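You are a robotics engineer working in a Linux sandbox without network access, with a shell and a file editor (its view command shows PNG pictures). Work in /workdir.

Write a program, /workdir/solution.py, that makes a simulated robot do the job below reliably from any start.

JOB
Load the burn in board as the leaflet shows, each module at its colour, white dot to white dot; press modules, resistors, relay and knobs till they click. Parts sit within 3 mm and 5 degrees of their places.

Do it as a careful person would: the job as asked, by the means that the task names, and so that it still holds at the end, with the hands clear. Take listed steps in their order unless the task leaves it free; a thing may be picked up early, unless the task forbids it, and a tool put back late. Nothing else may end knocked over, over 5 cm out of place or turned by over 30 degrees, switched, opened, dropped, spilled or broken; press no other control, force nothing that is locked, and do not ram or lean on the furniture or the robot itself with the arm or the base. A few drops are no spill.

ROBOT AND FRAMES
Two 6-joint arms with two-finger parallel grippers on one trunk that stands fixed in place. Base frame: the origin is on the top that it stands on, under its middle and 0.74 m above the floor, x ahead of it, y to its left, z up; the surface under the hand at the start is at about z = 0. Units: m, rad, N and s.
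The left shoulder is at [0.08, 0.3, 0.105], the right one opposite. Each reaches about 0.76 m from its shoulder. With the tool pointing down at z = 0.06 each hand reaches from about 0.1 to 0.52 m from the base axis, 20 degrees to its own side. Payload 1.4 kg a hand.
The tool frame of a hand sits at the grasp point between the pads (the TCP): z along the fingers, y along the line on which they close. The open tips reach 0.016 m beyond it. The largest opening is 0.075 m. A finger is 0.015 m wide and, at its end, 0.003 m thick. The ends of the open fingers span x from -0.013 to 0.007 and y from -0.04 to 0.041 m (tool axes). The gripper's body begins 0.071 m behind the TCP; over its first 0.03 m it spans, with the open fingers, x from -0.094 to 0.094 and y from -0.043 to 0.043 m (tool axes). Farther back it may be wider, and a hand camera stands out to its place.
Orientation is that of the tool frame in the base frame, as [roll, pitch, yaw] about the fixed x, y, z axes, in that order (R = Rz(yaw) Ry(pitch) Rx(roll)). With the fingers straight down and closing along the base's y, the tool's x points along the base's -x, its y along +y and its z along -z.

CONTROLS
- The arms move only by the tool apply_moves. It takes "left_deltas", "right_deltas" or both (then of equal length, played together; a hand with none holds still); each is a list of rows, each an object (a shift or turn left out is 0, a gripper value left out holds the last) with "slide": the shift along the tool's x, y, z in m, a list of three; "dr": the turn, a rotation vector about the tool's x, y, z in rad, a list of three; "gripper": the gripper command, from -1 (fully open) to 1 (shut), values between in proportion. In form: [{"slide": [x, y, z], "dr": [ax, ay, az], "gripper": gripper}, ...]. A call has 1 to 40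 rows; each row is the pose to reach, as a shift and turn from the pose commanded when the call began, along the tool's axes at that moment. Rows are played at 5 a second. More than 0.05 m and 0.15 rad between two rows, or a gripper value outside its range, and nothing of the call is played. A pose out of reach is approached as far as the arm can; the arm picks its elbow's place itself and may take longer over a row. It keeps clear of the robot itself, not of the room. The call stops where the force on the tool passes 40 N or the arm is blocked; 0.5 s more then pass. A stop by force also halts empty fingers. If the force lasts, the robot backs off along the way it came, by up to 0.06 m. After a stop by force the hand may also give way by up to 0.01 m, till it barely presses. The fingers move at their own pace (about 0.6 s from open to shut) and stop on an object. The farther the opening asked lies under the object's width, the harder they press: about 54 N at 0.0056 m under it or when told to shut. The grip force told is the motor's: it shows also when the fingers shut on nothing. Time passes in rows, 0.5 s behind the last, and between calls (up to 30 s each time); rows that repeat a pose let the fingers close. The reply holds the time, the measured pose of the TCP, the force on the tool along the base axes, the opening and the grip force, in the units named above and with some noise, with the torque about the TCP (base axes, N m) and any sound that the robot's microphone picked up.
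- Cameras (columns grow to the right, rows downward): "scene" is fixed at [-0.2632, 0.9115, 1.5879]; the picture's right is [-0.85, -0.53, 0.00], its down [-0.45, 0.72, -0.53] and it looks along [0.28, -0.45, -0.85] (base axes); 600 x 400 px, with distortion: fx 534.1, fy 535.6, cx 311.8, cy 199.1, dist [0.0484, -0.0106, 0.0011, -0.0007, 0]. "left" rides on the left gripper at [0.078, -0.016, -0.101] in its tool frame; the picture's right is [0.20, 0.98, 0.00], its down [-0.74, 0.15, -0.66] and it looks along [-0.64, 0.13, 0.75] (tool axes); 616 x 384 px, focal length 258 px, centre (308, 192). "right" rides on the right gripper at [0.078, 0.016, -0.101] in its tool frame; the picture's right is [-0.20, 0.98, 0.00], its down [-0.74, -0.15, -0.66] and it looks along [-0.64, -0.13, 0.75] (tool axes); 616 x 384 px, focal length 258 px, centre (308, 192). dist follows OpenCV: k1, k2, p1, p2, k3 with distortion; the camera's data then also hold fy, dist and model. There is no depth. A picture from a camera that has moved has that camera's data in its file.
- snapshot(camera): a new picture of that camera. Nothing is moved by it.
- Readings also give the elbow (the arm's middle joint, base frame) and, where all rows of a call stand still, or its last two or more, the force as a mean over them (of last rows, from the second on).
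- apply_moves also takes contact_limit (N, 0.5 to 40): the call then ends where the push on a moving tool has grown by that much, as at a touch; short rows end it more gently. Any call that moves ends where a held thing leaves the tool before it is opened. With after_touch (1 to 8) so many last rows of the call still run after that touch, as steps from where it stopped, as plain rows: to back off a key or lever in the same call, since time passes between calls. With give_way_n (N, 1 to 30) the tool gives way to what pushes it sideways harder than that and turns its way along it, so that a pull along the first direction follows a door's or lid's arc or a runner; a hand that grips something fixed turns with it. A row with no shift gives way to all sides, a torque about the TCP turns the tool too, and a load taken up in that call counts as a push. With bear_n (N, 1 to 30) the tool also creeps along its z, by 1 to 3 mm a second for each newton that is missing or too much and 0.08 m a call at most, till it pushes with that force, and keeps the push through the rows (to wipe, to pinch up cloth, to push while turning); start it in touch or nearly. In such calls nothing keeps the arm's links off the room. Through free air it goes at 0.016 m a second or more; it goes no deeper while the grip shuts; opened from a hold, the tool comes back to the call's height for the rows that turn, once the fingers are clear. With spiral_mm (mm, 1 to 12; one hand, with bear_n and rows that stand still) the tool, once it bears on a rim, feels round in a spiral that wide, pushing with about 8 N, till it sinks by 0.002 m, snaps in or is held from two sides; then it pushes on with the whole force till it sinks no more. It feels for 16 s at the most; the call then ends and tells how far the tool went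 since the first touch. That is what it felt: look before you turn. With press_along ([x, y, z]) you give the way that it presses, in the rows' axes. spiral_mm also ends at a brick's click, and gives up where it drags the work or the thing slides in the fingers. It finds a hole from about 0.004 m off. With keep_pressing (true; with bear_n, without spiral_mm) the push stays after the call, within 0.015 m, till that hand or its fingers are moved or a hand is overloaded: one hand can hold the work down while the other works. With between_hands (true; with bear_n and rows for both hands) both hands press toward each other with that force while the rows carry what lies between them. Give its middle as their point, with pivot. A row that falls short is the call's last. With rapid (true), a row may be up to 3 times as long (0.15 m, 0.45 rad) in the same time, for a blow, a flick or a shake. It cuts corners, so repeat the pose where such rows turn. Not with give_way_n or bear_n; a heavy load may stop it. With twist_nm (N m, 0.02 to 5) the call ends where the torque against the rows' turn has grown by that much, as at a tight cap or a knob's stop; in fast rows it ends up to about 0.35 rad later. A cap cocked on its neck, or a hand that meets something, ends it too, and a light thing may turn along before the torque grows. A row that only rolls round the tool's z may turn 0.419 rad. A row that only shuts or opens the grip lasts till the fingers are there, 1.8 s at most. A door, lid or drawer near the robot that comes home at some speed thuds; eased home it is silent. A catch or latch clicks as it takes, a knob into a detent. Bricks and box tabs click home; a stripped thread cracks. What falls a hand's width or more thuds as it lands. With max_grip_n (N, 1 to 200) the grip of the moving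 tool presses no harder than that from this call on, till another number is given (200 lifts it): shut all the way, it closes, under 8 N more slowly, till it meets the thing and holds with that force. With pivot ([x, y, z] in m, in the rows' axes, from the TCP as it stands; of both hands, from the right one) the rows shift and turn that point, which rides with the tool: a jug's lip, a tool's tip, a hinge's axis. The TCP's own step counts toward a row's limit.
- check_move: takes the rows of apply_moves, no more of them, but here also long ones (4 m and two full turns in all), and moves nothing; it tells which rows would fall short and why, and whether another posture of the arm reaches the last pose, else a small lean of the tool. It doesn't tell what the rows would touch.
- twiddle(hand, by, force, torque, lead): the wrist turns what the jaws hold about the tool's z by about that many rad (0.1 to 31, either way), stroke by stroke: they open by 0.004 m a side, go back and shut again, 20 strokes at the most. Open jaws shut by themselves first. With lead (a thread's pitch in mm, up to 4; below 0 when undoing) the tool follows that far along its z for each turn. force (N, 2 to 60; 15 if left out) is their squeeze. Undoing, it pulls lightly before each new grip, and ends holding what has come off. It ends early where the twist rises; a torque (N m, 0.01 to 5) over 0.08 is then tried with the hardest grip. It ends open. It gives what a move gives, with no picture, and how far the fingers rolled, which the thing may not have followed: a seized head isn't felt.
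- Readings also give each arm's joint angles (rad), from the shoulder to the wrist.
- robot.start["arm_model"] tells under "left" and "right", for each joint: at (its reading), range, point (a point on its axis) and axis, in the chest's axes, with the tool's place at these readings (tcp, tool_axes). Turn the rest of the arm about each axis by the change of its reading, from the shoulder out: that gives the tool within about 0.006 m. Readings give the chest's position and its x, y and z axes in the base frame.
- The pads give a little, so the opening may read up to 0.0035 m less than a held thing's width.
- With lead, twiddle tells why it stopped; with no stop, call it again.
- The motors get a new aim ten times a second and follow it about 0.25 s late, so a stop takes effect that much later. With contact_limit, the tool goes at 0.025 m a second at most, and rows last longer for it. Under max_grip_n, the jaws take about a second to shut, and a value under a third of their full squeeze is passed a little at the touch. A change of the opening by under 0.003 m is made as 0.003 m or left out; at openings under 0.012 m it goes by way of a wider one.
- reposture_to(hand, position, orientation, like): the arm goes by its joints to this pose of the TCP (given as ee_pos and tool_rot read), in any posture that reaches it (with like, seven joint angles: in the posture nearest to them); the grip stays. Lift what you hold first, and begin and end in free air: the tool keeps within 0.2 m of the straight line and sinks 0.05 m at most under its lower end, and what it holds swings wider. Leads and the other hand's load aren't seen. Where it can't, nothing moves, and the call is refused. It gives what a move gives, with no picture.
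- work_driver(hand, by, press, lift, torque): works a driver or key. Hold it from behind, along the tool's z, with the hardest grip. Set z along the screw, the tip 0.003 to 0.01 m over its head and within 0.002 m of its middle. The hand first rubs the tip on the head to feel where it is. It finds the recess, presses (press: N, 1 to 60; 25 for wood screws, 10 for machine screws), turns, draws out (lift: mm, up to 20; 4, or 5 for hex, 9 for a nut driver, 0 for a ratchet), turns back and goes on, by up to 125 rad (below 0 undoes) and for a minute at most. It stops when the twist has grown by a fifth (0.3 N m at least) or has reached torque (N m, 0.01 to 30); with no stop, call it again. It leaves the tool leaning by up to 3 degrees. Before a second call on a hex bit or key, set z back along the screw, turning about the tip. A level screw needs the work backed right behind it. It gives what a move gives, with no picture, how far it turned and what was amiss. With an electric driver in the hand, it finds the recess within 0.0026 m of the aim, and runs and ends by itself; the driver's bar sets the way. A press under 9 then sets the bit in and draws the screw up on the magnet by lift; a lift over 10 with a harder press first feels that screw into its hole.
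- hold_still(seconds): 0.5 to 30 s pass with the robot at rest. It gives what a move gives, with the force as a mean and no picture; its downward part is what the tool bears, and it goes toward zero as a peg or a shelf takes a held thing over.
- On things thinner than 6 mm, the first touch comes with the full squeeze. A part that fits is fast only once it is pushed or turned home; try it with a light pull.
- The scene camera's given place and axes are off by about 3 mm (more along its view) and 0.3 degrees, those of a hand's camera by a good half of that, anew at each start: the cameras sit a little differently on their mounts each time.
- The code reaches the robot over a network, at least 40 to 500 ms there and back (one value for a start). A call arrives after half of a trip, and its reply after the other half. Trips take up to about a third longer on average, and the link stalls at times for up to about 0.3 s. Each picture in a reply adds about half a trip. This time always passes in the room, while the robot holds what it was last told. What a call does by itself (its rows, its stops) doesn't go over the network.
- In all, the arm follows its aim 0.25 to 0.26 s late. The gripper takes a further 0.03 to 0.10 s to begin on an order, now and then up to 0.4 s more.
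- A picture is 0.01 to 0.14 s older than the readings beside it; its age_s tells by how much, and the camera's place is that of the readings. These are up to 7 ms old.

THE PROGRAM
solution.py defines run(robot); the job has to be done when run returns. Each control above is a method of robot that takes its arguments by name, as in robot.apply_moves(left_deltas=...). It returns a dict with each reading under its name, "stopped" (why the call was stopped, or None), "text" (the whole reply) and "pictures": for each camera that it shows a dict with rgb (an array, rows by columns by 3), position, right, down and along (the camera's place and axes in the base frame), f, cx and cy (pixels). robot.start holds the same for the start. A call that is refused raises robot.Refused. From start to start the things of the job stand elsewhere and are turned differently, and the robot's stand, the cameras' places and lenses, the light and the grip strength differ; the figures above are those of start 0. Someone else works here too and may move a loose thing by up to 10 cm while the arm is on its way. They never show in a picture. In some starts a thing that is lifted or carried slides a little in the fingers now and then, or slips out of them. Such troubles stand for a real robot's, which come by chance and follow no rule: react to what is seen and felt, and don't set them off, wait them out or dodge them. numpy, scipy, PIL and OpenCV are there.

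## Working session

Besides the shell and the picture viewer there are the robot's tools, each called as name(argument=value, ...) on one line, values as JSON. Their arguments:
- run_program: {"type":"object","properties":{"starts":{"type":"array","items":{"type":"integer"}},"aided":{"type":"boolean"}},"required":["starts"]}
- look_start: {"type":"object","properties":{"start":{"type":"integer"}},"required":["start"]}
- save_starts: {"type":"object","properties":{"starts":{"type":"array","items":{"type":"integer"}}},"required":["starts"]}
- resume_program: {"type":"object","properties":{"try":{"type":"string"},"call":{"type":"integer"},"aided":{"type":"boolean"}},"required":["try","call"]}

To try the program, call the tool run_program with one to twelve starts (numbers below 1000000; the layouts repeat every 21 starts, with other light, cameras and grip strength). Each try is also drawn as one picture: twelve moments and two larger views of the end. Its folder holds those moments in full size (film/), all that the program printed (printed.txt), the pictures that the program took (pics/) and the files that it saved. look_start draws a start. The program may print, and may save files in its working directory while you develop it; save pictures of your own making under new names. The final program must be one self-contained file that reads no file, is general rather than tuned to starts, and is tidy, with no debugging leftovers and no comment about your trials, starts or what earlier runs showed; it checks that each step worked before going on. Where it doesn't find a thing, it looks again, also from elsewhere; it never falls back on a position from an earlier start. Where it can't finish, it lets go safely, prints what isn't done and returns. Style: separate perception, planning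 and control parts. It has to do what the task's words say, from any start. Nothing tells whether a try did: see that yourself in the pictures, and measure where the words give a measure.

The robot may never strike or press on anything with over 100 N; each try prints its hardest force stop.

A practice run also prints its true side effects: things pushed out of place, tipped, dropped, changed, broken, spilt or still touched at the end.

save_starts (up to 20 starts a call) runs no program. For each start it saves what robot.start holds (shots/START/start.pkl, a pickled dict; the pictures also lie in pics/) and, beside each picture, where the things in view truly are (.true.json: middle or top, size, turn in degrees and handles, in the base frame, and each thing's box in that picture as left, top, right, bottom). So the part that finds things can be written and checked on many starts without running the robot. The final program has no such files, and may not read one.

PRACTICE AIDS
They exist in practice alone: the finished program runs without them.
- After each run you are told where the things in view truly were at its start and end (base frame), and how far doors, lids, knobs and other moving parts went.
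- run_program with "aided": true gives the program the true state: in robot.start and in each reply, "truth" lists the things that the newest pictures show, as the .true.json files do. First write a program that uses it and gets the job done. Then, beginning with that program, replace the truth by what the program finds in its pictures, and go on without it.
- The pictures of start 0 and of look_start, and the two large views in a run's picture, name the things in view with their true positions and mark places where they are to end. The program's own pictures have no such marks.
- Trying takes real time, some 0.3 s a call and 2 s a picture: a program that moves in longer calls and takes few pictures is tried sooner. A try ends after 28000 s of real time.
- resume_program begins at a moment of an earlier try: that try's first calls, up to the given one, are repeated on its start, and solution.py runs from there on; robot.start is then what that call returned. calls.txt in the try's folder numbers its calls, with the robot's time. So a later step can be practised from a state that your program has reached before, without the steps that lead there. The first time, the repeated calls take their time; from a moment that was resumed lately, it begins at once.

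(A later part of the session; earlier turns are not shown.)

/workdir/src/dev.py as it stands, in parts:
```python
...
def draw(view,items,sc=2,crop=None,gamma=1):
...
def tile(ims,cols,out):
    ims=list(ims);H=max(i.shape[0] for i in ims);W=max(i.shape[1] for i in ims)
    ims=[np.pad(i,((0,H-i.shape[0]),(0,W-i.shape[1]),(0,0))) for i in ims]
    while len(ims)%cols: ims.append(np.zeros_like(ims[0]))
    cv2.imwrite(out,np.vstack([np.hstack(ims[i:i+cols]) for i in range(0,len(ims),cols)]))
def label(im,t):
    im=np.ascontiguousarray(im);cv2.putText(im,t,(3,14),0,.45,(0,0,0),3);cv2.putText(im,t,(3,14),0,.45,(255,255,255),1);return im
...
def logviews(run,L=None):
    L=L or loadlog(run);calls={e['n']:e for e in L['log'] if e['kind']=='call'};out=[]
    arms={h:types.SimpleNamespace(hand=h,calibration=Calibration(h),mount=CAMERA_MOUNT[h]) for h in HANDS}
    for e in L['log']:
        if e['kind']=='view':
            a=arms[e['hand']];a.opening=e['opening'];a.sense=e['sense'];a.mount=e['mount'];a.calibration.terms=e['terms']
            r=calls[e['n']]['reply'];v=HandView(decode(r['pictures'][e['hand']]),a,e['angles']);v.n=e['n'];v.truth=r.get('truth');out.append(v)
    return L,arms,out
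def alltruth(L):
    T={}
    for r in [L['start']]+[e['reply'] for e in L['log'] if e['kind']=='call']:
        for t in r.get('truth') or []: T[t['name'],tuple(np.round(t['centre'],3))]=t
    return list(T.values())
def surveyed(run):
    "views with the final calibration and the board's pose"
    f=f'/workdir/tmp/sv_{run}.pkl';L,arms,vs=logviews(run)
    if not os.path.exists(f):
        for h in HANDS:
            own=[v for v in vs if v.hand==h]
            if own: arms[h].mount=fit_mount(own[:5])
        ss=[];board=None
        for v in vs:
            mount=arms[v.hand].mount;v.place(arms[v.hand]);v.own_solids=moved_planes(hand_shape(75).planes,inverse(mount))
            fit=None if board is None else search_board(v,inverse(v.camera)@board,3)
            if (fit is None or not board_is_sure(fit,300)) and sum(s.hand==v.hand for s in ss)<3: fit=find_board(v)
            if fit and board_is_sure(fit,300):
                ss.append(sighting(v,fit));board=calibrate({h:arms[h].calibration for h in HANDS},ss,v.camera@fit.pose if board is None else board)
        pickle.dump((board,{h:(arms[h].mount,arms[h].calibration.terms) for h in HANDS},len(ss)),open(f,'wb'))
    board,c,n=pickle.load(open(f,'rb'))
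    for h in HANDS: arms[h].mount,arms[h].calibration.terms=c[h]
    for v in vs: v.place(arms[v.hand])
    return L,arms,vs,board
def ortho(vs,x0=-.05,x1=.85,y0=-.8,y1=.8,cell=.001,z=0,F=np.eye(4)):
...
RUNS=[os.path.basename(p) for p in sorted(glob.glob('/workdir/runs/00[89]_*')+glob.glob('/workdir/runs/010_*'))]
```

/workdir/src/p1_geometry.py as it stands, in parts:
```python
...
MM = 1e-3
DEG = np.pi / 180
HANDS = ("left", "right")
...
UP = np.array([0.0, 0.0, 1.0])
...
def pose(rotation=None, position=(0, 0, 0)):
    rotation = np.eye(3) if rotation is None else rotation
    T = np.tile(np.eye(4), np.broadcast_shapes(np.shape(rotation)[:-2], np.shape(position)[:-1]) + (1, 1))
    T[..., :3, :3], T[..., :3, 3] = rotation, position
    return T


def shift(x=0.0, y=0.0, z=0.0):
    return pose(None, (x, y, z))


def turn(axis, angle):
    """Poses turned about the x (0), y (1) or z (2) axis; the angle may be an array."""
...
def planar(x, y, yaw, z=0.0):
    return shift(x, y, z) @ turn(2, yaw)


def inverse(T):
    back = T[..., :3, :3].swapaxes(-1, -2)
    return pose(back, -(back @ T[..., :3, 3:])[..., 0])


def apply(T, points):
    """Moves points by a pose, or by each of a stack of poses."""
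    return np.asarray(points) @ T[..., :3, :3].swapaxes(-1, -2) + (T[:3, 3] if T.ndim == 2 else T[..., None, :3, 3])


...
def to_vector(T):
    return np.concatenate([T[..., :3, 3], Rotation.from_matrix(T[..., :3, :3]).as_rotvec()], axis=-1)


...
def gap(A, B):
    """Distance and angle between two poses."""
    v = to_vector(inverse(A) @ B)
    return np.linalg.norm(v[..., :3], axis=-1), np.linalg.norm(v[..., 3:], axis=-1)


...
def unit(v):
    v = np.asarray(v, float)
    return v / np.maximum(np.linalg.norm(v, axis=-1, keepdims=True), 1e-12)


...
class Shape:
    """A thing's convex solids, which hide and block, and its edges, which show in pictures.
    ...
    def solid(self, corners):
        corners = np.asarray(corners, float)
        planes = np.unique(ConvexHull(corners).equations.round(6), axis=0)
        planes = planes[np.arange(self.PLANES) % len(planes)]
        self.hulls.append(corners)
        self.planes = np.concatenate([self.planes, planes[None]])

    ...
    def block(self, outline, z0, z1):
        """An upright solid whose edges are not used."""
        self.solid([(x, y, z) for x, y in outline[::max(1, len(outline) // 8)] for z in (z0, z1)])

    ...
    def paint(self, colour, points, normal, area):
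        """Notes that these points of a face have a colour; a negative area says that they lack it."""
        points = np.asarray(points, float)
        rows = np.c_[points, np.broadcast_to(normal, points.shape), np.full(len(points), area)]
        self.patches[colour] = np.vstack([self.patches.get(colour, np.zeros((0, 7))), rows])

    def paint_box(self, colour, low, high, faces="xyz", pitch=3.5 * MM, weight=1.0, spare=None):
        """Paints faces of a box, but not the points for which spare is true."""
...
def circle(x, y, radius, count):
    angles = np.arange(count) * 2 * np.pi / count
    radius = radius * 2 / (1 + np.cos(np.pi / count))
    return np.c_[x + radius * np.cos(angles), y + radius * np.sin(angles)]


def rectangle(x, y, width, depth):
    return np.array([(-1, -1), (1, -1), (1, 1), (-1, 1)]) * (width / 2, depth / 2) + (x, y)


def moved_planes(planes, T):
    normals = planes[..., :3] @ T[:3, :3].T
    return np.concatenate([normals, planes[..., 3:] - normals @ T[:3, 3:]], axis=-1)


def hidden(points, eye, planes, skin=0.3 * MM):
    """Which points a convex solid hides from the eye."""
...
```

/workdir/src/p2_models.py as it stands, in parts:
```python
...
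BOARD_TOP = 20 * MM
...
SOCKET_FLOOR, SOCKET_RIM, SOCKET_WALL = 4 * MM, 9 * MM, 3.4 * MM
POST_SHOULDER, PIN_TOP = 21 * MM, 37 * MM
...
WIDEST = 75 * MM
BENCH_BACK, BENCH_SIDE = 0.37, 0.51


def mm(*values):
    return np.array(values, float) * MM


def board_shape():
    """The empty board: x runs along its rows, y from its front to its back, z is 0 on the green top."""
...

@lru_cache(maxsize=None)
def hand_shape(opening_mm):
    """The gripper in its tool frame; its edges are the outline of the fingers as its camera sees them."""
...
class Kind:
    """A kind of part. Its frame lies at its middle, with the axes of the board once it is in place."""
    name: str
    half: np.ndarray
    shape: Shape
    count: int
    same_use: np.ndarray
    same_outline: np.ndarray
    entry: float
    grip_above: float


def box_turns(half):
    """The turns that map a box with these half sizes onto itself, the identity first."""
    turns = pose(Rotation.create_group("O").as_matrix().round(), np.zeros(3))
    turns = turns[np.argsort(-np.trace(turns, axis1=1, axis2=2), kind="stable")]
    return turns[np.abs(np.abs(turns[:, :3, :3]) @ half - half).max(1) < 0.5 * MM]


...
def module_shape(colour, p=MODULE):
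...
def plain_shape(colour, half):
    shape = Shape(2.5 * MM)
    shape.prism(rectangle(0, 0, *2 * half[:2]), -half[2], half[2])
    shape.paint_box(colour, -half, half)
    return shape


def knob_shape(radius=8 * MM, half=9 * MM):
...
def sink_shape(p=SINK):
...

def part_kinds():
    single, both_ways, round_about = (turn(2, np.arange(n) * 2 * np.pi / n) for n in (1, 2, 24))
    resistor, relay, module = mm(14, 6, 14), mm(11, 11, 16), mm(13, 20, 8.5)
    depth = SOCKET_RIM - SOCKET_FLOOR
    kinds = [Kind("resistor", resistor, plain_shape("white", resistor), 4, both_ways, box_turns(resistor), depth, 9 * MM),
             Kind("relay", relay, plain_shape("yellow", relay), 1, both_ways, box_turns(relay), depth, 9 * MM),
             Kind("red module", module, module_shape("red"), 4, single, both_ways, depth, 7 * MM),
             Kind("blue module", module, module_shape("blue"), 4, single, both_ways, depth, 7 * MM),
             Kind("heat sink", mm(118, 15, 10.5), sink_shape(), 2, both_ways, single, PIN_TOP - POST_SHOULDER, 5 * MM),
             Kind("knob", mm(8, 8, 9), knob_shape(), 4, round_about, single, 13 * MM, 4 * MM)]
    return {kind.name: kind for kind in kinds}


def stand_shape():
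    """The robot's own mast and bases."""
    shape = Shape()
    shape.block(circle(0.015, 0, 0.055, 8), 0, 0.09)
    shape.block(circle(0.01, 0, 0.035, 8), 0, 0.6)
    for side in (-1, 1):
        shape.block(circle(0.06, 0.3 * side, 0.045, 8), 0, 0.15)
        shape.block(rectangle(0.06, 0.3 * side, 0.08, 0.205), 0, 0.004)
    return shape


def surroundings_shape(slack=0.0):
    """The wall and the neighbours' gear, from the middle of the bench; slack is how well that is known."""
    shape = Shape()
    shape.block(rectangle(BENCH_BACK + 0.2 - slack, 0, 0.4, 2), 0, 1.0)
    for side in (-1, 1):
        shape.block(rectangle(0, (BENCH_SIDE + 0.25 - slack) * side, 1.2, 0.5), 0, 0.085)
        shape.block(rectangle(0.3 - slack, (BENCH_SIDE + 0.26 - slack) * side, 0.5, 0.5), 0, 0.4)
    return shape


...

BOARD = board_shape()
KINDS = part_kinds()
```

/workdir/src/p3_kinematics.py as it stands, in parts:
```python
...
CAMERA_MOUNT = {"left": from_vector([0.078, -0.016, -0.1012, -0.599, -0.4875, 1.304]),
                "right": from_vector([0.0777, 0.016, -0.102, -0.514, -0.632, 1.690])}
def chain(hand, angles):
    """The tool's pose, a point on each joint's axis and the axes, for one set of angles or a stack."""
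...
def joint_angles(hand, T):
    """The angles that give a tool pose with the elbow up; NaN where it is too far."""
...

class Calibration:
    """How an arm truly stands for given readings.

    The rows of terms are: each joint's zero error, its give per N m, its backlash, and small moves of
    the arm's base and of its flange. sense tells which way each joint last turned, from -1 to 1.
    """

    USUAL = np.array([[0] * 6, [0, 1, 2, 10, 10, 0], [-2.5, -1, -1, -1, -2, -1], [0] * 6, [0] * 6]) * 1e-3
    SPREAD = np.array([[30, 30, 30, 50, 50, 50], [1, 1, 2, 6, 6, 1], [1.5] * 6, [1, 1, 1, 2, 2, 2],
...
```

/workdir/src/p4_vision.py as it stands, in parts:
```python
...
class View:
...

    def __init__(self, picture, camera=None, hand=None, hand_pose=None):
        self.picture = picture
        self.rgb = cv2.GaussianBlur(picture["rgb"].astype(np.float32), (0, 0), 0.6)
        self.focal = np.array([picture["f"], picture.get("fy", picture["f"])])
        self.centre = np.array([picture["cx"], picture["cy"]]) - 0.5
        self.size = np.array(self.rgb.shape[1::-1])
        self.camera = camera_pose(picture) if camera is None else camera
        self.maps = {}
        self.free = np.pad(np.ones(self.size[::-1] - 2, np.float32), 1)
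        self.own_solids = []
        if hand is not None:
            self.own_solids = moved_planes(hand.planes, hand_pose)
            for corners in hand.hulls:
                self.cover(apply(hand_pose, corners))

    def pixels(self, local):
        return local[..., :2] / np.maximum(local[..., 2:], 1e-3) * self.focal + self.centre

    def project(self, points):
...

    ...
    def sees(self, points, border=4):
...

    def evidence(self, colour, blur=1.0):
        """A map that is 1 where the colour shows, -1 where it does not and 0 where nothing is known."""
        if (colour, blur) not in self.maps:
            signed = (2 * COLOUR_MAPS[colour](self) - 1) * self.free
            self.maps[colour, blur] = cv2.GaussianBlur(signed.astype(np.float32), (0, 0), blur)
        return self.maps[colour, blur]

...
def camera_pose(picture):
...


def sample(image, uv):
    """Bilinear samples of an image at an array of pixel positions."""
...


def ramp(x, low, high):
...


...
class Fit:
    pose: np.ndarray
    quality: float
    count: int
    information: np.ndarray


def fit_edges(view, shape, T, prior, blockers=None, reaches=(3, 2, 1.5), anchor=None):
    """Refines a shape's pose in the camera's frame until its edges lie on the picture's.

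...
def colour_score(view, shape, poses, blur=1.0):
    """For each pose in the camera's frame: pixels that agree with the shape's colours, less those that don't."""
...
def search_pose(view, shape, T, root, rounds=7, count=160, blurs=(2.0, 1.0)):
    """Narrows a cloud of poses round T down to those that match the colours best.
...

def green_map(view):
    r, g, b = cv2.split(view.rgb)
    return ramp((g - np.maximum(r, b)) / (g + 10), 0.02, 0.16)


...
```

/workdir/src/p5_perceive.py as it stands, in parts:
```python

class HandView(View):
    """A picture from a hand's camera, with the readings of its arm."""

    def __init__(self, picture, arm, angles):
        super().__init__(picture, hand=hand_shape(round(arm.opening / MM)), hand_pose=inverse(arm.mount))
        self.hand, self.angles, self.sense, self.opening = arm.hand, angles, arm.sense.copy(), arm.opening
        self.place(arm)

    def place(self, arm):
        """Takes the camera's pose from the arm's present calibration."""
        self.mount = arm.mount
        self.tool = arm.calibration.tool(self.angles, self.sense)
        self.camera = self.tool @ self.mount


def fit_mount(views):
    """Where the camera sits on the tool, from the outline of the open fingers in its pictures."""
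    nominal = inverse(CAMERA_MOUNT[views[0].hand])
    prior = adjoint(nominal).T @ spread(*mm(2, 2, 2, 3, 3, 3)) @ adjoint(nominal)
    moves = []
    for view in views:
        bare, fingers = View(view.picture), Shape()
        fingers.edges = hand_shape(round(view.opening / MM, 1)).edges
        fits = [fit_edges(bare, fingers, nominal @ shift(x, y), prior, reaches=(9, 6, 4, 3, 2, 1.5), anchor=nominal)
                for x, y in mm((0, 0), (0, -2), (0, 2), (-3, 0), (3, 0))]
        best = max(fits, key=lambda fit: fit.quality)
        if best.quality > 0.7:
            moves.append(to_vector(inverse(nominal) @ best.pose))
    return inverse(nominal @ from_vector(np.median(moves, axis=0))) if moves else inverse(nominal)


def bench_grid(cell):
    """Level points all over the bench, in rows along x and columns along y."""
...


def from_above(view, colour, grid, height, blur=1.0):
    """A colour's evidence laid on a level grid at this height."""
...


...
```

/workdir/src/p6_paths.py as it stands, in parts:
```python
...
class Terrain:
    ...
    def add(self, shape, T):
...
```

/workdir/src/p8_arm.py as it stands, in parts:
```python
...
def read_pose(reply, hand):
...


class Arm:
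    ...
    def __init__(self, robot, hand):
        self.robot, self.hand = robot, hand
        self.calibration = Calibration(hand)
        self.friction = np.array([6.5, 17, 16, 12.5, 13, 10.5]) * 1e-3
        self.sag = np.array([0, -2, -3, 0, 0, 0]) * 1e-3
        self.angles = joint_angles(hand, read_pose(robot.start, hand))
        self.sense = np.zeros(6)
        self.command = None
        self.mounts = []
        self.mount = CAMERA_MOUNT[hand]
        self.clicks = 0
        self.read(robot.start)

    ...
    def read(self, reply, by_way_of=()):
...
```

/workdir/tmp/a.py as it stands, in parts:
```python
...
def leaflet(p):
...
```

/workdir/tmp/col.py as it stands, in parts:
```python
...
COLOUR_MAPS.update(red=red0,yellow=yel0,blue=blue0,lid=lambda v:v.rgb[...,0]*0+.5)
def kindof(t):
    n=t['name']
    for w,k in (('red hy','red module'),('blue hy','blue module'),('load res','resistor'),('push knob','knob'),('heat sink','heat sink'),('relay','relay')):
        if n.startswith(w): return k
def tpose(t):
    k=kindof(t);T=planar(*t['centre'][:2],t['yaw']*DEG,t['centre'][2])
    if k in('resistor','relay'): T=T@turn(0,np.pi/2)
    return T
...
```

View /workdir/tmp/a.png

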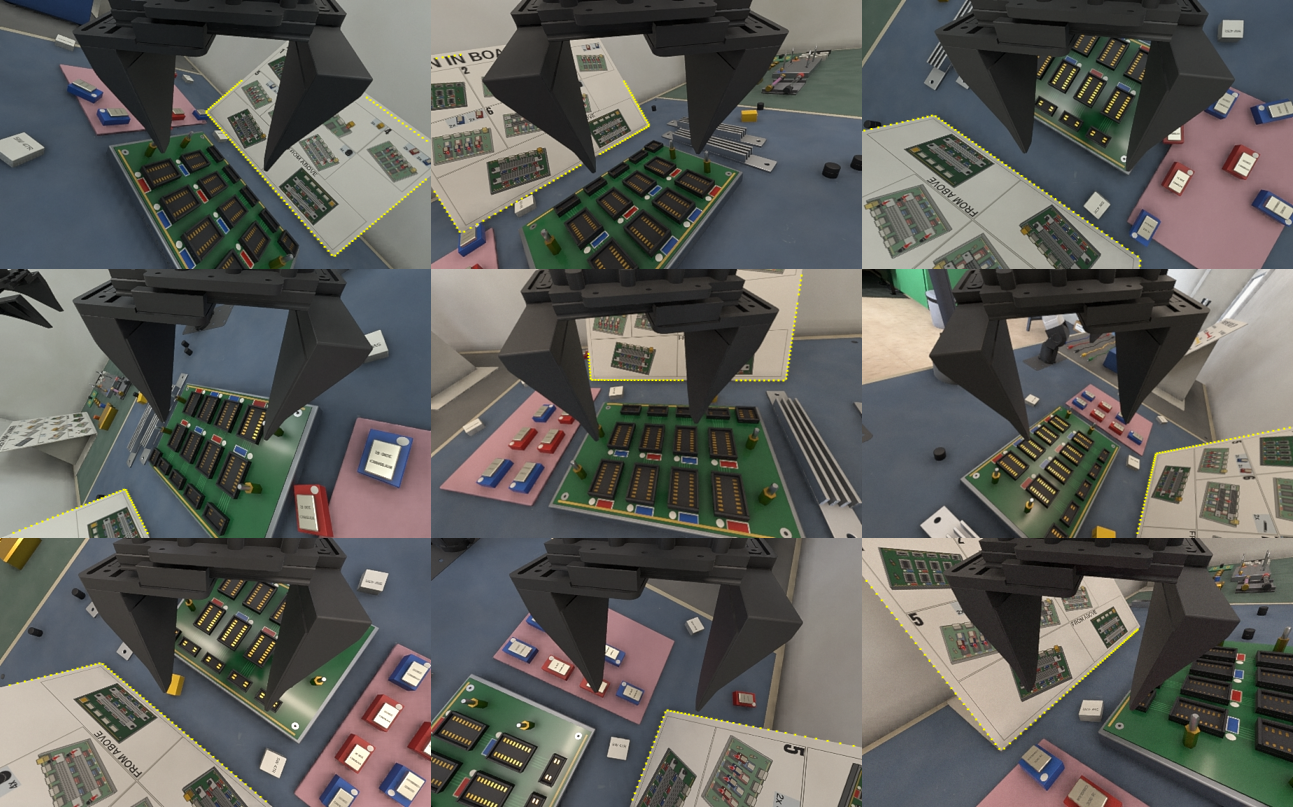

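```bash
cd /workdir; python - <<'EOF'
s=open('src/p4_vision.py').read()
a=s.index('def green_map')
s=s[:a]+'''def green_map(r, g, b):
    return ramp((g - np.maximum(r, b)) / (g + 10), 0.02, 0.16)


def socket_map(r, g, b):
    warm = ramp((r - np.maximum(g, b)) / (r + 10), -0.14, -0.04)
    return warm * ramp(cv2.erode(np.maximum(r, g), np.ones((3, 3))), 95, 65)


def red_map(r, g, b):
    return ramp((r - np.maximum(g, b)) / (r + 10), 0.29, 0.43)


def pink_map(r, g, b):
    return ramp((r - g) / (r + 10), 0.08, 0.18) * ramp((b - g) / (r + 10), -0.06, -0.01)


def blue_map(r, g, b):
    return ramp((b - (r + g) / 2) / (b + 10), 0.25, 0.39)


def yellow_map(r, g, b):
    return ramp((np.minimum(r, g) - b) / (r + 10), 0.22, 0.4) * ramp(r / (g + 5), 0.85, 1.0)


def white_map(r, g, b):
    """1 on lit white or bare metal, a half on the greys that these have in shade."""
    level = np.maximum(r, g) + 10
    blueness = (b - r) / level
    plain = ramp(np.abs(r - g) / level, 0.23, 0.14) * ramp((g - b) / level, 0.3, 0.2)
    lit, shaded = ramp(g, 100, 125) * ramp(blueness, 0.22, 0.14), ramp(g, 45, 65) * ramp(blueness, 0.14, 0.06)
    return plain * np.maximum(lit, shaded / 2)


def black_map(r, g, b):
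    level = np.maximum(np.maximum(r, g), b)
    tint = (level - np.minimum(np.minimum(r, g), b)) / (level + 10)
    return np.maximum(ramp(level, 48, 30), ramp(tint, 0.16, 0.09) * ramp(level, 100, 72))


COLOUR_MAPS = {"green": green_map, "socket": socket_map, "red": red_map, "pink": pink_map, "blue": blue_map,
               "yellow": yellow_map, "white": white_map, "black": black_map}
'''
s=s.replace("COLOUR_MAPS[colour](self) - 1","COLOUR_MAPS[colour](*cv2.split(self.rgb)) - 1")
s=s.replace("def __init__(self, picture, camera=None, hand=None, hand_pose=None):","def __init__(self, picture, gain=1.0, hand=None, hand_pose=None):")
s=s.replace('picture["rgb"].astype(np.float32), (0, 0), 0.6)','picture["rgb"] * np.float32(gain), (0, 0), 0.6)')
s=s.replace("        self.camera = camera_pose(picture) if camera is None else camera\n","        self.camera = camera_pose(picture)\n")
s=s.replace("""    information: np.ndarray


def fit_edges""","""    information: np.ndarray
    match: float = 0.0


def fit_edges""")
open('src/p4_vision.py','w').write(s)

s=open('src/p5_perceive.py').read()
a=s.index('class HandView');b=s.index('def fit_mount')
s=s[:a]+'''class HandView(View):
    """A picture from a hand's camera, with the readings of its arm."""

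    def __init__(self, picture, arm, angles):
        self.picture, self.arm, self.hand = picture, arm, arm.hand
        self.angles, self.sense, self.opening = angles, arm.sense.copy(), arm.opening
        self.renew()

    def renew(self):
        """Takes the colour balance and the camera's pose from what is now known of the arm."""
        self.mount = self.arm.mount
        super().__init__(self.picture, self.arm.gain, hand_shape(round(self.opening / MM)), inverse(self.mount))
        self.place()

    def place(self):
        self.tool = self.arm.calibration.tool(self.angles, self.sense)
        self.camera = self.tool @ self.mount


def colour_balance(views):
    """The gains that give the bench its usual colour in a camera's pictures."""
    points = bench_grid(0.01)[12:50, 22:-22].reshape(-1, 3)
    colours = np.vstack([sample(view.picture["rgb"], view.project(points[view.sees(points)])) for view in views])
    red, green, blue = colours.T.astype(float)
    bench = colours[(blue > 0.97 * red) & (blue > 0.97 * green) & (blue < 1.9 * red) & (blue > 45)]
    return BENCH_COLOUR / np.median(bench, axis=0) if len(bench) > 100 else np.ones(3)


'''+s[b:]
open('src/p5_perceive.py','w').write(s)

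s=open('src/p2_models.py').read()
s=s.replace('BENCH_BACK, BENCH_SIDE = 0.37, 0.51\n','BENCH_BACK, BENCH_SIDE, MAT_TOP = 0.37, 0.51, 6 * MM\nBENCH_COLOUR = np.array([80, 90, 102])\n')
s=s.replace('"lid"','"white"').replace('"metal"','"white"')
s=s.replace("""    shape.paint_box("white", (-g.lx, g.ly0, g.top), (g.lx, g.ly1, 8.5 * MM), "+Z")
""","""    shape.paint_box("white", (-g.lx, g.ly0, g.top), (g.lx, g.ly1, 8.5 * MM), "+Z")
    shape.paint("white", np.c_[circle(g.dx, g.dy, 0.6 * g.dr, 4), [g.top] * 4], UP, g.dr ** 2)
""")
s=s.replace('''    name: str
    half: np.ndarray''','''    name: str
    colour: str
    half: np.ndarray''')
s=s.replace('Kind("resistor", ','Kind("resistor", "white", ').replace('Kind("relay", ','Kind("relay", "yellow", ').replace('Kind("red module", ','Kind("red module", "red", ').replace('Kind("blue module", ','Kind("blue module", "blue", ').replace('Kind("heat sink", ','Kind("heat sink", "white", ').replace('Kind("knob", ','Kind("knob", "black", ')
s=s.replace('BOARD = board_shape()\n','''def leaflet_shape():
    """The leaflet on its stand; x runs back from the middle of its lower edge."""
    shape = Shape()
    shape.solid([(x, y, z) for y in mm(-210, 210) for x, z in mm((0, 0), (0, 5), (149, 263), (165, 263), (165, 0))])
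    lean, y = np.array([0.5, 0, 0.866]), np.arange(-205, 206, 10)
    sheet = [(up, across, 1) for up in (4, 12) for across in y]
    sheet += [(up, side * across, sign) for up in (4, 12, 25) for side in (-1, 1)
              for across, sign in ((198, 4), (206, 4), (216, -4), (226, -4))]
    for up, across, weight in sheet:
        shape.paint("white", [mm(0, across, 5) + lean * up * MM], UP, weight)
    for x in (-6, -14):
        shape.paint("white", np.c_[x + 0 * y, y, 0 * y] * MM, UP, -1)
    return shape


def mat_shape():
    shape = Shape()
    shape.block(rectangle(*mm(0, 0, 252, 172)), 0, MAT_TOP)
    x, y = np.mgrid[-140:141:10, -100:101:10].reshape(2, -1)
    inside = (np.abs(x) < 125) & (np.abs(y) < 85)
    for part, weight in ((inside, 1), (~inside, -1)):
        shape.paint("pink", np.c_[x * MM, y * MM, MAT_TOP + 0 * x][part], UP, weight)
    return shape


BOARD, LEAFLET, MAT, STAND = board_shape(), leaflet_shape(), mat_shape(), stand_shape()
''')
open('src/p2_models.py','w').write(s)

s=open('src/p3_kinematics.py').read()
s=s.replace('''class Calibration:''','''def arm_shape(hand, angles, with_hand=True):
    """Rough solids round an arm's links."""
    tool, points, axes = chain(hand, angles)
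    shape = Shape()
    for a, b in zip(points[1:3], points[2:4]):
        along = unit(b - a)
        frame = 0.042 * np.array([along, axes[1], np.cross(along, axes[1])])
        shape.solid([(b if u > 0 else a) + (u, v, w) @ frame for u, v, w in itertools.product((-1, 1), repeat=3)])
    if with_hand:
        shape.solid(apply(tool, mm(*itertools.product((-100, 105), (-65, 65), (-270, 18)))))
    return shape


class Calibration:''')
open('src/p3_kinematics.py','w').write(s)
s=open('src/p8_arm.py').read()
s=s.replace("        self.mount = CAMERA_MOUNT[hand]\n","        self.mount, self.gain = CAMERA_MOUNT[hand], np.ones(3)\n")
open('src/p8_arm.py','w').write(s)
EOF
cat > src/p5b_parts.py <<'EOF'


@dataclass(eq=False)
class Part:
    kind: Kind
    pose: np.ndarray
    read: bool = False
    seated: bool = False


class Scene:
    """What is known of the bench and the things on it."""

    def __init__(self, arms):
        self.arms = arms
        self.bench, self.slack = shift(0.34), 0.1
        self.board = self.leaflet = self.mat = None
        self.parts, self.sightings = [], []
        self.surveyed = False

    def fixtures(self):
        things = [(STAND, np.eye(4)), (surroundings_shape(self.slack), self.bench)]
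        things += [(BOARD, self.board), (LEAFLET, self.leaflet), (MAT, self.mat)]
        return [(shape, T) for shape, T in things if T is not None]

    def things(self, without=None):
        return self.fixtures() + [(part.kind.shape, part.pose) for part in self.parts if part is not without]

    def blockers(self, view, T, radius, things):
        """The solids, in the camera's frame, that may hide a thing of this radius at T."""
        eye, back = view.camera[:3, 3], inverse(view.camera)
        ray = eye + np.linspace(0, 1, 40)[:, None] * (T[:3, 3] - eye)
        planes = np.concatenate([moved_planes(shape.planes, at) for shape, at in things])
        outside = (planes[..., :3] @ ray.T + planes[..., 3:]).max(1).min(1)
        return moved_planes(planes[outside < radius], back)

    def support(self, point):
        """The height of what a loose part would lie on here."""
        for shape, T in ((BOARD, self.board), (MAT, self.mat)):
            if T is not None and (np.abs(apply(inverse(T), point)[:2]) < np.abs(np.vstack(shape.hulls)).max(0)[:2]).all():
                return BOARD_TOP + 5 * MM if shape is BOARD else MAT_TOP
        return 0.0


class TopView:
    """Several pictures laid together on the bench, each counting where it shows the most detail."""

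    CELL = 3 * MM

    def __init__(self, scene, views):
        self.views, self.grid = views, bench_grid(self.CELL)
        self.solids = {view: solids_round(scene, view) for view in views}
        coarse = self.grid[1::3, 1::3] + 0.01 * UP
        self.details = [cv2.resize(self.detail(view, coarse.reshape(-1, 3)).reshape(coarse.shape[:2]),
                                   self.grid.shape[1::-1]) for view in views]

    def detail(self, view, points):
        """Pixels per mm with which a view shows level faces at these points; 0 where it does not."""
        sight = view.camera[:3, 3] - points
        distance = np.linalg.norm(sight, axis=1)
        shown = view.sees(points)
        shown[shown] = ~hidden(points[shown], view.camera[:3, 3], self.solids[view], -6 * MM)
        return (shown * view.focal[0] * MM / distance * np.sqrt(np.maximum(sight[:, 2] / distance, 0))).astype(np.float32)

    def evidence(self, colour, height):
        weights = [detail ** 4 for detail in self.details]
        total = sum(weight * from_above(view, colour, self.grid, height) for view, weight in zip(self.views, weights))
        return (total / (sum(weights) + 0.2 ** 4)).astype(np.float32)

    def matches(self, shape, yaws, height=0.0):
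        """For each cell, the best agreement of a level shape that stands there, from -1 to 1, and its yaw."""
        patches = {colour: rows[rows[:, 5] > 0.5] for colour, rows in shape.patches.items()}
        size = int(max(np.linalg.norm(rows[:, :2], axis=1).max() for rows in patches.values()) / self.CELL) + 2
        layers = [(self.evidence(colour, height + z), rows[rows[:, 2].round(2) == z])
                  for colour, rows in patches.items() for z in np.unique(rows[:, 2].round(2))]
        scores = []
        for yaw in yaws:
            score = 0
            for seen, rows in layers:
                kernel = np.zeros((2 * size + 1, 2 * size + 1), np.float32)
                cells = np.round(apply(turn(2, yaw), rows[:, :3])[:, :2] / self.CELL).astype(int) + size
                np.add.at(kernel, tuple(cells.T), rows[:, 6])
                score = score + cv2.filter2D(seen, -1, kernel, borderType=cv2.BORDER_CONSTANT)
            scores.append(score)
        total = sum(np.abs(rows[:, 6]).sum() for _, rows in layers)
        return np.max(scores, axis=0) / total, yaws[np.argmax(scores, axis=0)]

    def best_match(self, shape, yaws, least):
        score, yaw = self.matches(shape, yaws)
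        cell = np.unravel_index(score.argmax(), score.shape)
        return planar(*self.grid[cell][:2], yaw[cell]) if score[cell] > least else None

    def peaks(self, score, least, apart):
        """The cells where a score is greatest within some distance, the best first."""
        size = 2 * int(apart / self.CELL) + 1
        cells = np.argwhere((score >= cv2.dilate(score, np.ones((size, size)))) & (score > least))
        return sorted(map(tuple, cells), key=lambda cell: -score[cell])

    def best_views(self, points, count):
        merit = np.array([self.detail(view, points).mean() * (self.detail(view, points) > 0).mean() ** 2 for view in self.views])
        return [self.views[k] for k in np.argsort(-merit)[:count] if merit[k] > 0.2]


def solids_round(scene, view):
    """The robot's own solids and the leaflet, in the base frame, as they stood for a view."""
    shapes = [(STAND, np.eye(4)), (arm_shape(view.hand, view.angles, False), np.eye(4))]
    shapes += [(arm_shape(hand, angles), np.eye(4)) for hand, angles in view.others.items()]
    shapes += [(LEAFLET, scene.leaflet)] if scene.leaflet is not None else []
    return np.concatenate([moved_planes(shape.planes, T) for shape, T in shapes])


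def level_doubt(T, across, up, tilt, yaw):
    """Independent errors of a pose along the base's axes, as moves in its own frame."""
    return np.kron(np.eye(2), T[:3, :3].T) @ np.diag([across, across, up, tilt, tilt, yaw])


def fit_part(view, kind, guess, root, blockers=None, search=True):
    """Fits a part near a guess in the camera's frame; root holds the guess's errors as columns."""
    prior = np.linalg.inv(root @ root.T + 1e-10 * np.eye(6))
    near = search_pose(view, kind.shape, guess, root) if search else guess
    fit = fit_edges(view, kind.shape, near, prior, blockers, (3, 2, 1.5, 1.5), anchor=guess)
    score, shown = colour_score(view, kind.shape, fit.pose[None])
    fit.match = float(score[0] / max(shown[0], 1))
    return fit


def resting(kind, faces, point, support, yaws):
    """Poses of a part that lies at a point with one of these faces up."""
    tops = np.abs(faces[:, 2, :3]) @ kind.half
    return (pose(None, np.c_[np.tile(point[:2], (len(tops), 1)), support + tops])[:, None] @ turn(2, yaws) @ faces[:, None]).reshape(-1, 4, 4)


def fit_lying(view, kind, point, support, blockers):
    """Fits a part that lies somehow within a centimetre or so of a point."""
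    lying = resting(kind, kind.lies, point, support, np.arange(0, 360, 15) * DEG)
    lying = (pose(None, mm(*itertools.product((-8, -4, 0, 4, 8), (-8, -4, 0, 4, 8), (0,))))[:, None] @ lying).reshape(-1, 4, 4)
    score, shown = colour_score(view, kind.shape, inverse(view.camera) @ lying, 1.5)
    fits = []
    for _ in range(3):
        T = lying[score.argmax()]
        fits.append(fit_part(view, kind, inverse(view.camera) @ T, level_doubt(T, 3 * MM, 2 * MM, 0.06, 0.15), blockers))
        score[gap(T @ kind.same_look[:, None], lying)[1].min(0) < 0.45] = -np.inf
    return max(fits, key=merit)


def merit(fit):
    return fit.quality + fit.match


def find_parts(scene, top, kind):
    """Candidates for loose parts of a kind, as poses with their merit, the best first."""
    if kind.name == "heat sink":
        score, yaws = top.matches(kind.shape, np.arange(0, 180, 2) * DEG, kind.half[2])
        cells = top.peaks(score, -0.1, 0.02)
    else:
        seen = top.evidence(kind.colour, kind.half.min() * 1.5)
        size = np.median(kind.half) / top.CELL
        score = cv2.GaussianBlur(seen, (0, 0), 0.75 * size) - cv2.GaussianBlur(seen, (0, 0), 2.2 * size)
        cells = top.peaks(score, 0.2, 0.012)
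    found = []
    for cell in cells:
        point = top.grid[cell]
        x, y, _ = point - scene.bench[:3, 3]
        if x > BENCH_BACK or abs(y) > BENCH_SIDE - 0.02 or scene.support(point) > MAT_TOP:
            continue
        fits = []
        for view in top.best_views(point + mm((0, 0, 20), (15, 0, 5), (-15, 0, 5), (0, 15, 5), (0, -15, 5)), 2):
            blockers = scene.blockers(view, pose(None, point), kind.half.max() * 1.5, scene.things())
            if kind.name == "heat sink":
                T = planar(*point[:2], yaws[cell], kind.half[2])
                fit = fit_part(view, kind, inverse(view.camera) @ T, level_doubt(T, 4 * MM, 1.5 * MM, 0.01, 0.03), blockers)
            else:
                fit = fit_lying(view, kind, point, scene.support(point), blockers)
            fits.append((merit(fit), view, fit, score[cell]))
        if fits:
            found.append(fits)
        if len(found) > kind.count + 8:
            break
    return found
EOF
python - <<'EOF'
s=open('/workdir/src/p2_models.py').read()
a=s.index('def part_kinds');b=s.index('def stand_shape')
s=s[:a]+'''def part_kinds():
    single, both_ways, round_about = (turn(2, np.arange(n) * 2 * np.pi / n) for n in (1, 2, 24))
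    upright, on_back, on_side, on_face, on_other_side, on_head = FACES_UP
    resistor, relay, module = mm(14, 6, 14), mm(11, 11, 16), mm(13, 20, 8.5)
    depth = SOCKET_RIM - SOCKET_FLOOR
    kinds = [Kind("resistor", "white", resistor, plain_shape("white", resistor), 4, both_ways, box_turns(resistor),
                  np.array([upright, on_back]), depth, 9 * MM),
             Kind("relay", "yellow", relay, plain_shape("yellow", relay), 1, both_ways, box_turns(relay),
                  np.array([upright, on_back]), depth, 9 * MM),
             Kind("red module", "red", module, module_shape("red"), 4, single, single, FACES_UP, depth, 7 * MM),
             Kind("blue module", "blue", module, module_shape("blue"), 4, single, single, FACES_UP, depth, 7 * MM),
             Kind("heat sink", "white", mm(118, 15, 10.5), sink_shape(), 2, both_ways, both_ways, single,
                  PIN_TOP - POST_SHOULDER, 5 * MM),
             Kind("knob", "black", mm(8, 8, 9), knob_shape(), 4, round_about, round_about, np.array([upright, on_back]),
                  13 * MM, 4 * MM)]
    return {kind.name: kind for kind in kinds}


'''+s[b:]
s=s.replace("    same_outline: np.ndarray\n","    same_look: np.ndarray\n    lies: np.ndarray\n")
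s=s.replace("def box_turns(half):","FACES_UP = np.array([np.eye(4), turn(0, -np.pi / 2), turn(1, np.pi / 2), turn(0, np.pi / 2), turn(1, -np.pi / 2), turn(0, np.pi)]).round()\n\n\ndef box_turns(half):")
s=s.replace("def surroundings_shape","@lru_cache(maxsize=None)\ndef surroundings_shape")
open('/workdir/src/p2_models.py','w').write(s)
s=open('/workdir/src/dev.py').read()
s=s.replace("mount=CAMERA_MOUNT[h])","mount=CAMERA_MOUNT[h],gain=np.ones(3))").replace("a.mount=e['mount'];","a.mount=e['mount'];a.gain=e.get('gain',np.ones(3));")
s=s.replace("v.truth=r.get('truth');out.append(v)","v.truth=r.get('truth');out.append(v);o=HANDS[1-HANDS.index(v.hand)];v.others={o:joint_angles(o,read_pose([calls[k]['reply'] for k in sorted(calls) if k<=e['n'] and o+'_ee_pos' in calls[k]['reply']][-1],o))}")
s=s.replace("    for v in vs: v.place(arms[v.hand])\n","    for h in HANDS: arms[h].gain=colour_balance([v for v in vs if v.hand==h][:4])\n    for v in vs: v.renew()\n").replace("v.place(arms[v.hand]);v.own_solids=moved_planes(hand_shape(75).planes,inverse(mount))","v.renew()")
s+='''
def kindof(t):
    n=t['name']
    for w,k in (('red hy','red module'),('blue hy','blue module'),('load res','resistor'),('push knob','knob'),('heat sink','heat sink'),('relay','relay')):
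        if n.startswith(w): return k
cv2.setNumThreads(1)
'''
open('/workdir/src/dev.py','w').write(s)
EOF
cat > tmp/det.py <<'EOF'
import sys;sys.path.insert(0,'/workdir/src')
from dev import *
def scene_of(run):
    L,arms,vs,board=surveyed(run);sc=Scene(arms);sc.board=board;sc.bench=shift(*board[:2,3]);sc.slack=0
    top=TopView(sc,vs);sc.leaflet=top.best_match(LEAFLET,np.arange(-12,13,1)*DEG,.3);sc.mat=top.best_match(MAT,np.arange(-90,90,2)*DEG,.3)
    return L,sc,TopView(sc,vs)
if __name__=='__main__':
  for run in sys.argv[1:]:
    t=time.time();L,sc,top=scene_of(run);T=[t for t in alltruth(L) if kindof(t)]
    print(run,sc.leaflet[:2,3]-sc.bench[:2,3],sc.mat[:2,3]-sc.bench[:2,3],time.time()-t,sc.arms['left'].gain);ims=[]
    for kind in KINDS.values():
        t=time.time();F=find_parts(sc,top,kind);print(kind.name,round(time.time()-t,1))
        for fits in F:
            m,v,f,s=max(fits,key=lambda x:x[0]);P=v.camera@f.pose;d=[(np.linalg.norm(P[:2,3]-t['centre'][:2]),t) for t in T if kindof(t)==kind.name];d=min(d,key=lambda x:x[0]) if d else (9,None)
            print('  %.2f'%s,[(round(f.quality,2),round(f.match,2),f.count) for _,_,f,_ in fits],(P[:3,3]*1e3).round(),(P[:3,3]-d[1]['centre']).round(3)*1e3 if d[0]<.03 else '--')
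            u=v.pixels(f.pose[:3,3]);ims.append(label(draw(v,[(kind.shape,f.pose)],3,(*u,28,28)),'%.2f %.2f'%(f.quality,f.match)))
    tile(ims,8,'tmp/a.png')
EOF
python tmp/det.py 009_start29
```

```text
009_start29 [ 0.1797 -0.0657] [0.0267 0.2553] 2.1035587787628174 [0.8247 0.9091 0.9623]Traceback (most recent call last):
  File "/workdir/tmp/det.py", line 12, in <module>
    t=time.time();F=find_parts(sc,top,kind);print(kind.name,round(time.time()-t,1))
                    ~~~~~~~~~~^^^^^^^^^^^^^
  File "/workdir/src/p5b_parts.py", line 173, in find_parts
    fit = fit_lying(view, kind, point, scene.support(point), blockers)
  File "/workdir/src/p5b_parts.py", line 142, in fit_lying
    score[gap(T @ kind.same_look[:, None], lying)[1].min(0) < 0.45] = -np.inf
          ~~~^^^^^^^^^^^^^^^^^^^^^^^^^^^^^^^^^^^^
  File "/workdir/src/p1_geometry.py", line 79, in gap
    v = to_vector(inverse(A) @ B)
  File "/workdir/src/p1_geometry.py", line 69, in to_vector
    return np.concatenate([T[..., :3, 3], Rotation.from_matrix(T[..., :3, :3]).as_rotvec()], axis=-1)
                                          ~~~~~~~~~~~~~~~~~~~~^^^^^^^^^^^^^^^^
  File "scipy/spatial/transform/_rotation.pyx", line 1128, in scipy.spatial.transform._rotation.Rotation.from_matrix
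ValueError: Expected `matrix` to have shape (3, 3) or (N, 3, 3), got (8, 1200, 3, 3)
```

```bash
cd /workdir; python - <<'EOF'
s=open('/workdir/src/p1_geometry.py').read()
s=s.replace('''    v = to_vector(inverse(A) @ B)
    return np.linalg.norm(v[..., :3], axis=-1), np.linalg.norm(v[..., 3:], axis=-1)''','''    cosine = ((A[..., :3, :3] * B[..., :3, :3]).sum((-1, -2)) - 1) / 2
    return np.linalg.norm(A[..., :3, 3] - B[..., :3, 3], axis=-1), np.arccos(np.clip(cosine, -1, 1))''')
open('/workdir/src/p1_geometry.py','w').write(s)
EOF
python tmp/det.py 009_start29
```

```text
009_start29 [ 0.1797 -0.0657] [0.0267 0.2553] 2.017094612121582 [0.8247 0.9091 0.9623]
resistor 2.6
  1.17 [(0.85, 0.86, 53), (0.84, 0.59, 52)] [543. 325.   5.] [-14.   1.  -1.]
  1.15 [(0.91, 0.89, 57), (0.63, 0.56, 41)] [179. 115.   6.] [-10.  -1.   0.]
  1.13 [(0.7, 0.52, 54), (0.75, 0.46, 58)] [624. 201.   5.] [-14.   5.  -1.]
  1.04 [(0.39, 0.99, 17), (0.43, 0.65, 33)] [ 225. -294.    6.] --
  1.02 [(0.4, 0.85, 31), (0.35, 0.94, 14)] [ 281. -220.    6.] --
  0.81 [(0.73, 0.94, 45), (0.94, 0.93, 43)] [388. 398.   6.] [-14.   1.   0.]
  0.67 [(0.27, 0.38, 16), (0.54, 0.62, 28)] [282. 140.  20.] --
  0.66 [(0.45, 0.26, 23), (0.21, 0.15, 9)] [405. 164.  20.] --
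  0.64 [(0.38, 0.93, 29), (0.32, 0.78, 16)] [ 212. -484.   14.] --
  0.64 [(0.33, 0.19, 25), (0.32, 0.34, 25)] [ 467. -217.    5.] --
  0.63 [(0.39, 0.5, 28), (0.18, -0.05, 10)] [229. 216.  14.] --
  0.62 [(0.25, 0.3, 8), (0.49, 0.18, 24)] [396. 234.  20.] --
  0.61 [(0.18, 0.14, 10), (0.23, -0.03, 13)] [495. 181.  14.] --
relay 0.8
  1.20 [(0.89, 0.86, 46), (0.79, 0.88, 50)] [ 455. -290.   11.] [-7.  3. -0.]
red module 2.2
  0.92 [(0.48, 0.53, 55), (0.49, 0.22, 45)] [504. 237.  10.] [-12.  -0.  -2.]
  0.74 [(0.56, 0.57, 63), (0.54, 0.61, 61)] [337. 167.  14.] [-11.  -0.  -1.]
  0.60 [(0.51, 0.56, 58), (0.61, 0.7, 62)] [401. 169.  14.] [-10.   2.  -1.]
  0.47 [(0.61, 0.59, 62), (0.41, 0.58, 41)] [341. 268.  16.] [-11.  -4.   1.]
  0.32 [(0.47, 0.61, 48), (0.67, 0.64, 61)] [342. 272.  13.] [-10.   0.  -2.]
blue module 2.3
  0.68 [(0.43, 0.43, 33), (0.69, 0.62, 70)] [401. 226.  15.] [-10.   1.  -0.]
  0.56 [(0.32, 0.54, 35), (0.24, 0.26, 15)] [487. 183.  16.] [-13.   4.   1.]
  0.55 [(0.55, 0.34, 57), (0.47, 0.51, 58)] [228. 213.  14.] [-14.  -4.   2.]
  0.41 [(0.46, 0.79, 44), (0.66, 0.6, 77)] [278. 144.   9.] [-10.   2.  -6.]
  0.23 [(0.31, 0.11, 33), (0.34, 0.47, 33)] [230. 223.   7.] [-12.   6.  -5.]
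heat sink 2.1
  0.77 [(0.7, 0.58, 185), (0.83, 0.51, 154)] [ 216. -383.   10.] [-6. -0. -1.]
  0.51 [(0.08, 0.46, 4), (0.11, 0.03, 20)] [703. 280.  11.] --
  0.45 [(0.61, 0.29, 148), (0.64, 0.76, 234)] [ 371. -221.   10.] [-7. -1. -1.]
  0.41 [(0.11, 0.45, 34), (0.12, 0.13, 44)] [ 306. -476.   10.] --
  0.37 [(0.15, 0.43, 48)] [ 101. -474.   10.] --
  0.35 [(0.11, 0.19, 34), (0.17, 0.23, 33)] [ 149. -477.   10.] --
  0.34 [(0.1, 0.34, 32), (0.14, 0.18, 53)] [ 262. -477.   10.] --
  0.33 [(0.07, 0.22, 21), (0.07, 0.35, 22)] [292. 406.  11.] --
  0.31 [(0.17, 0.39, 46), (0.12, 0.3, 41)] [247. 413.  11.] --
  0.30 [(0.09, 0.18, 23), (0.09, 0.32, 32)] [130. 414.  11.] --
  0.29 [(0.06, 0.37, 16), (0.06, 0.19, 21)] [491. 408.  10.] --
knob 2.3
  1.09 [(0.69, 0.6, 31), (0.74, 0.69, 33)] [ 604. -353.    8.] [-8.  0. -1.]
  1.04 [(0.81, 0.67, 35), (0.71, 0.77, 27)] [ 345. -366.    9.] [-6.  2.  0.]
  1.03 [(0.7, 0.75, 32), (0.72, 0.73, 33)] [ 333. -260.    9.] [-7.  0. -0.]
  0.99 [(0.63, 0.84, 27), (0.66, 0.7, 31)] [458. -23.   9.] [-9.  1. -0.]
  0.49 [(0.07, 0.72, 3), (0.25, 0.07, 8)] [394. 421.   8.] --
  0.48 [(0.4, 0.19, 13), (0.19, 0.31, 6)] [ 217. -455.    8.] --
  0.44 [(0.37, 0.25, 17), (0.26, 0.22, 12)] [ 424. -220.    7.] --
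  0.42 [(0.4, -0.62, 13), (0.47, 0.25, 21)] [ 222. -380.    8.] --
  0.40 [(0.08, 0.13, 1), (0.21, -0.8, 3)] [421. 109.   8.] --
  0.38 [(0.28, 0.07, 13), (0.41, -0.35, 14)] [ 312. -217.    8.] --
  0.38 [(0.1, -0.28, 3), (0.14, -0.42, 4)] [193. 114.   8.] --
  0.36 [(0.08, -0.51, 3), (0.09, -0.52, 4)] [ 686. -435.    9.] --
  0.36 [(0.37, 0.15, 17), (0.33, 0.19, 15)] [ 396. -225.    8.] --
```

View /workdir/tmp/a.png

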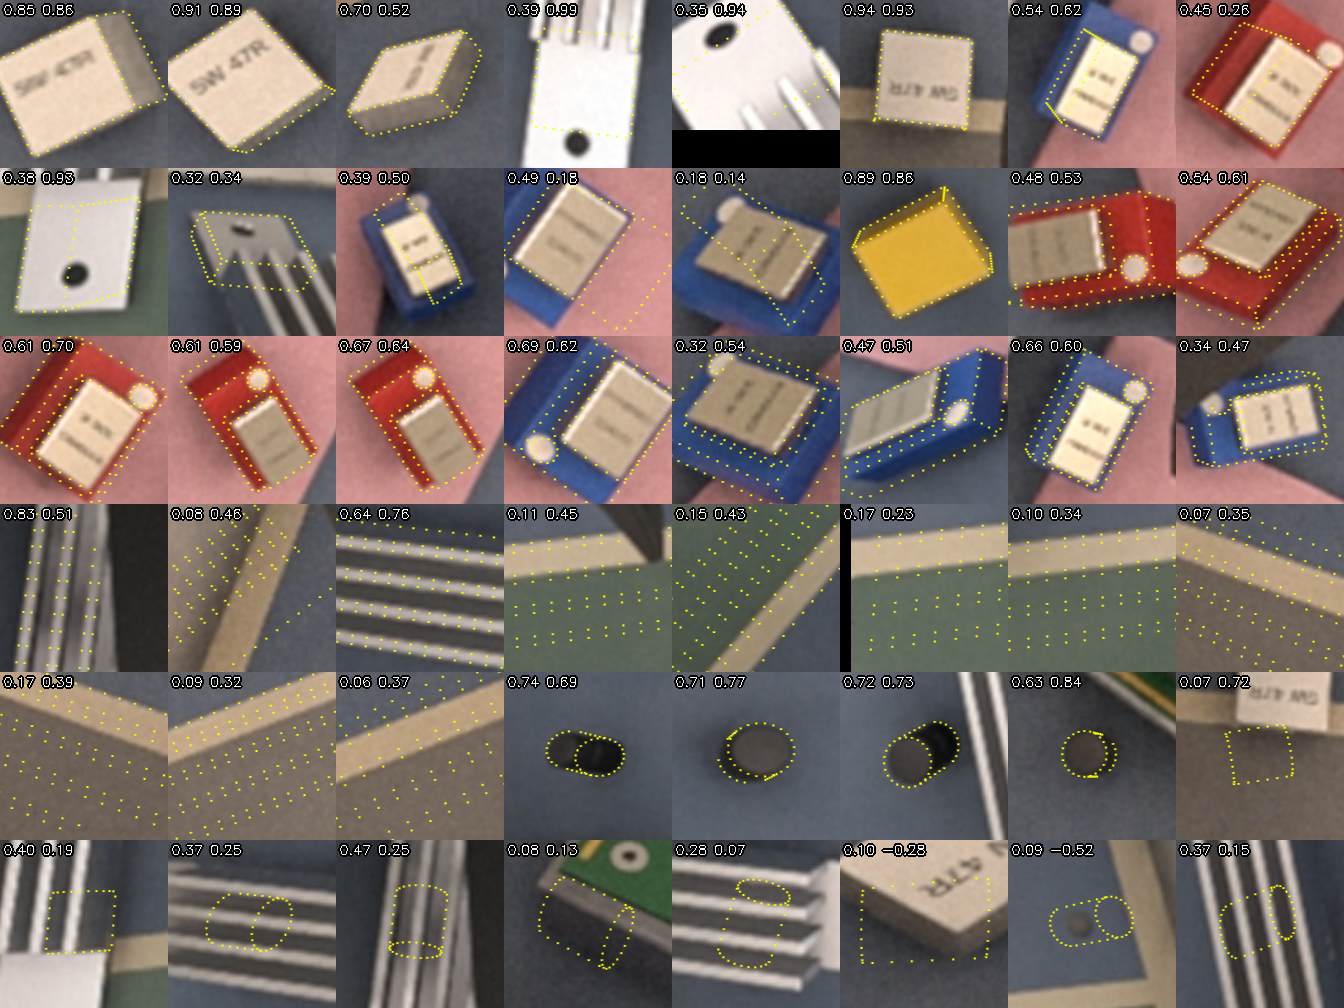

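```bash
cd /workdir; cat > tmp/col3.py <<'EOF'
import sys;sys.path.insert(0,'/workdir/tmp')
from det import *
out=[]
for run in RUNS[int(sys.argv[1])::2][:5]:
    L,sc,top=scene_of(run)
    for kind in KINDS.values():
        kind.lies=kind.lies[1:2] if kind.name in('resistor','relay') else kind.lies[:1]
        F=sorted(find_parts(sc,top,kind),key=lambda fits:-max(f[0] for f in fits))[:kind.count]
        for fits in F:
            for m,v,f,s in fits:
                if m>1.0: out.append(dict(kind=kind.name,run=run,n=v.n,T=f.pose,q=f.quality,W=v.camera@f.pose))
    KINDS.update(part_kinds())
pickle.dump(out,open(f'tmp/dets{sys.argv[1]}.pkl','wb'))
EOF
export OMP_NUM_THREADS=1 OPENBLAS_NUM_THREADS=1; time (python tmp/col3.py 0 & python tmp/col3.py 1; wait)
cat > tmp/obs.py <<'EOF'
import sys;sys.path.insert(0,'/workdir/src')
from dev import *
D=sum((pickle.load(open(f'/workdir/tmp/dets{k}.pkl','rb')) for k in(0,1)),[])
def observations(name,count,key=None):
    sel=sorted([d for d in D if name in d['kind']],key=key or (lambda d:np.linalg.norm(d['T'][:3,3])))[:count]
    for run in set(d['run'] for d in sel):
        vs={v.n:v for v in surveyed(run)[2]}
        for d in sel:
            if d['run']==run: d['v']=vs[d['n']];R=level_doubt(d['W'],.004,.001,.01,.1);d['prior']=np.linalg.inv(R@R.T)
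    return sel
EOF
cat > tmp/a.py <<'EOF'
import sys;sys.path.insert(0,'/workdir/tmp')
from obs import *
O=observations('module',12)
tile([draw(o['v'],[],4,(*o['v'].pixels(o['T'][:3,3]),42,42)) for o in O],4,'tmp/a.png')
EOF
python tmp/a.py
```

```text
real	1m5.361s
user	2m5.912s
sys	0m1.928s
```

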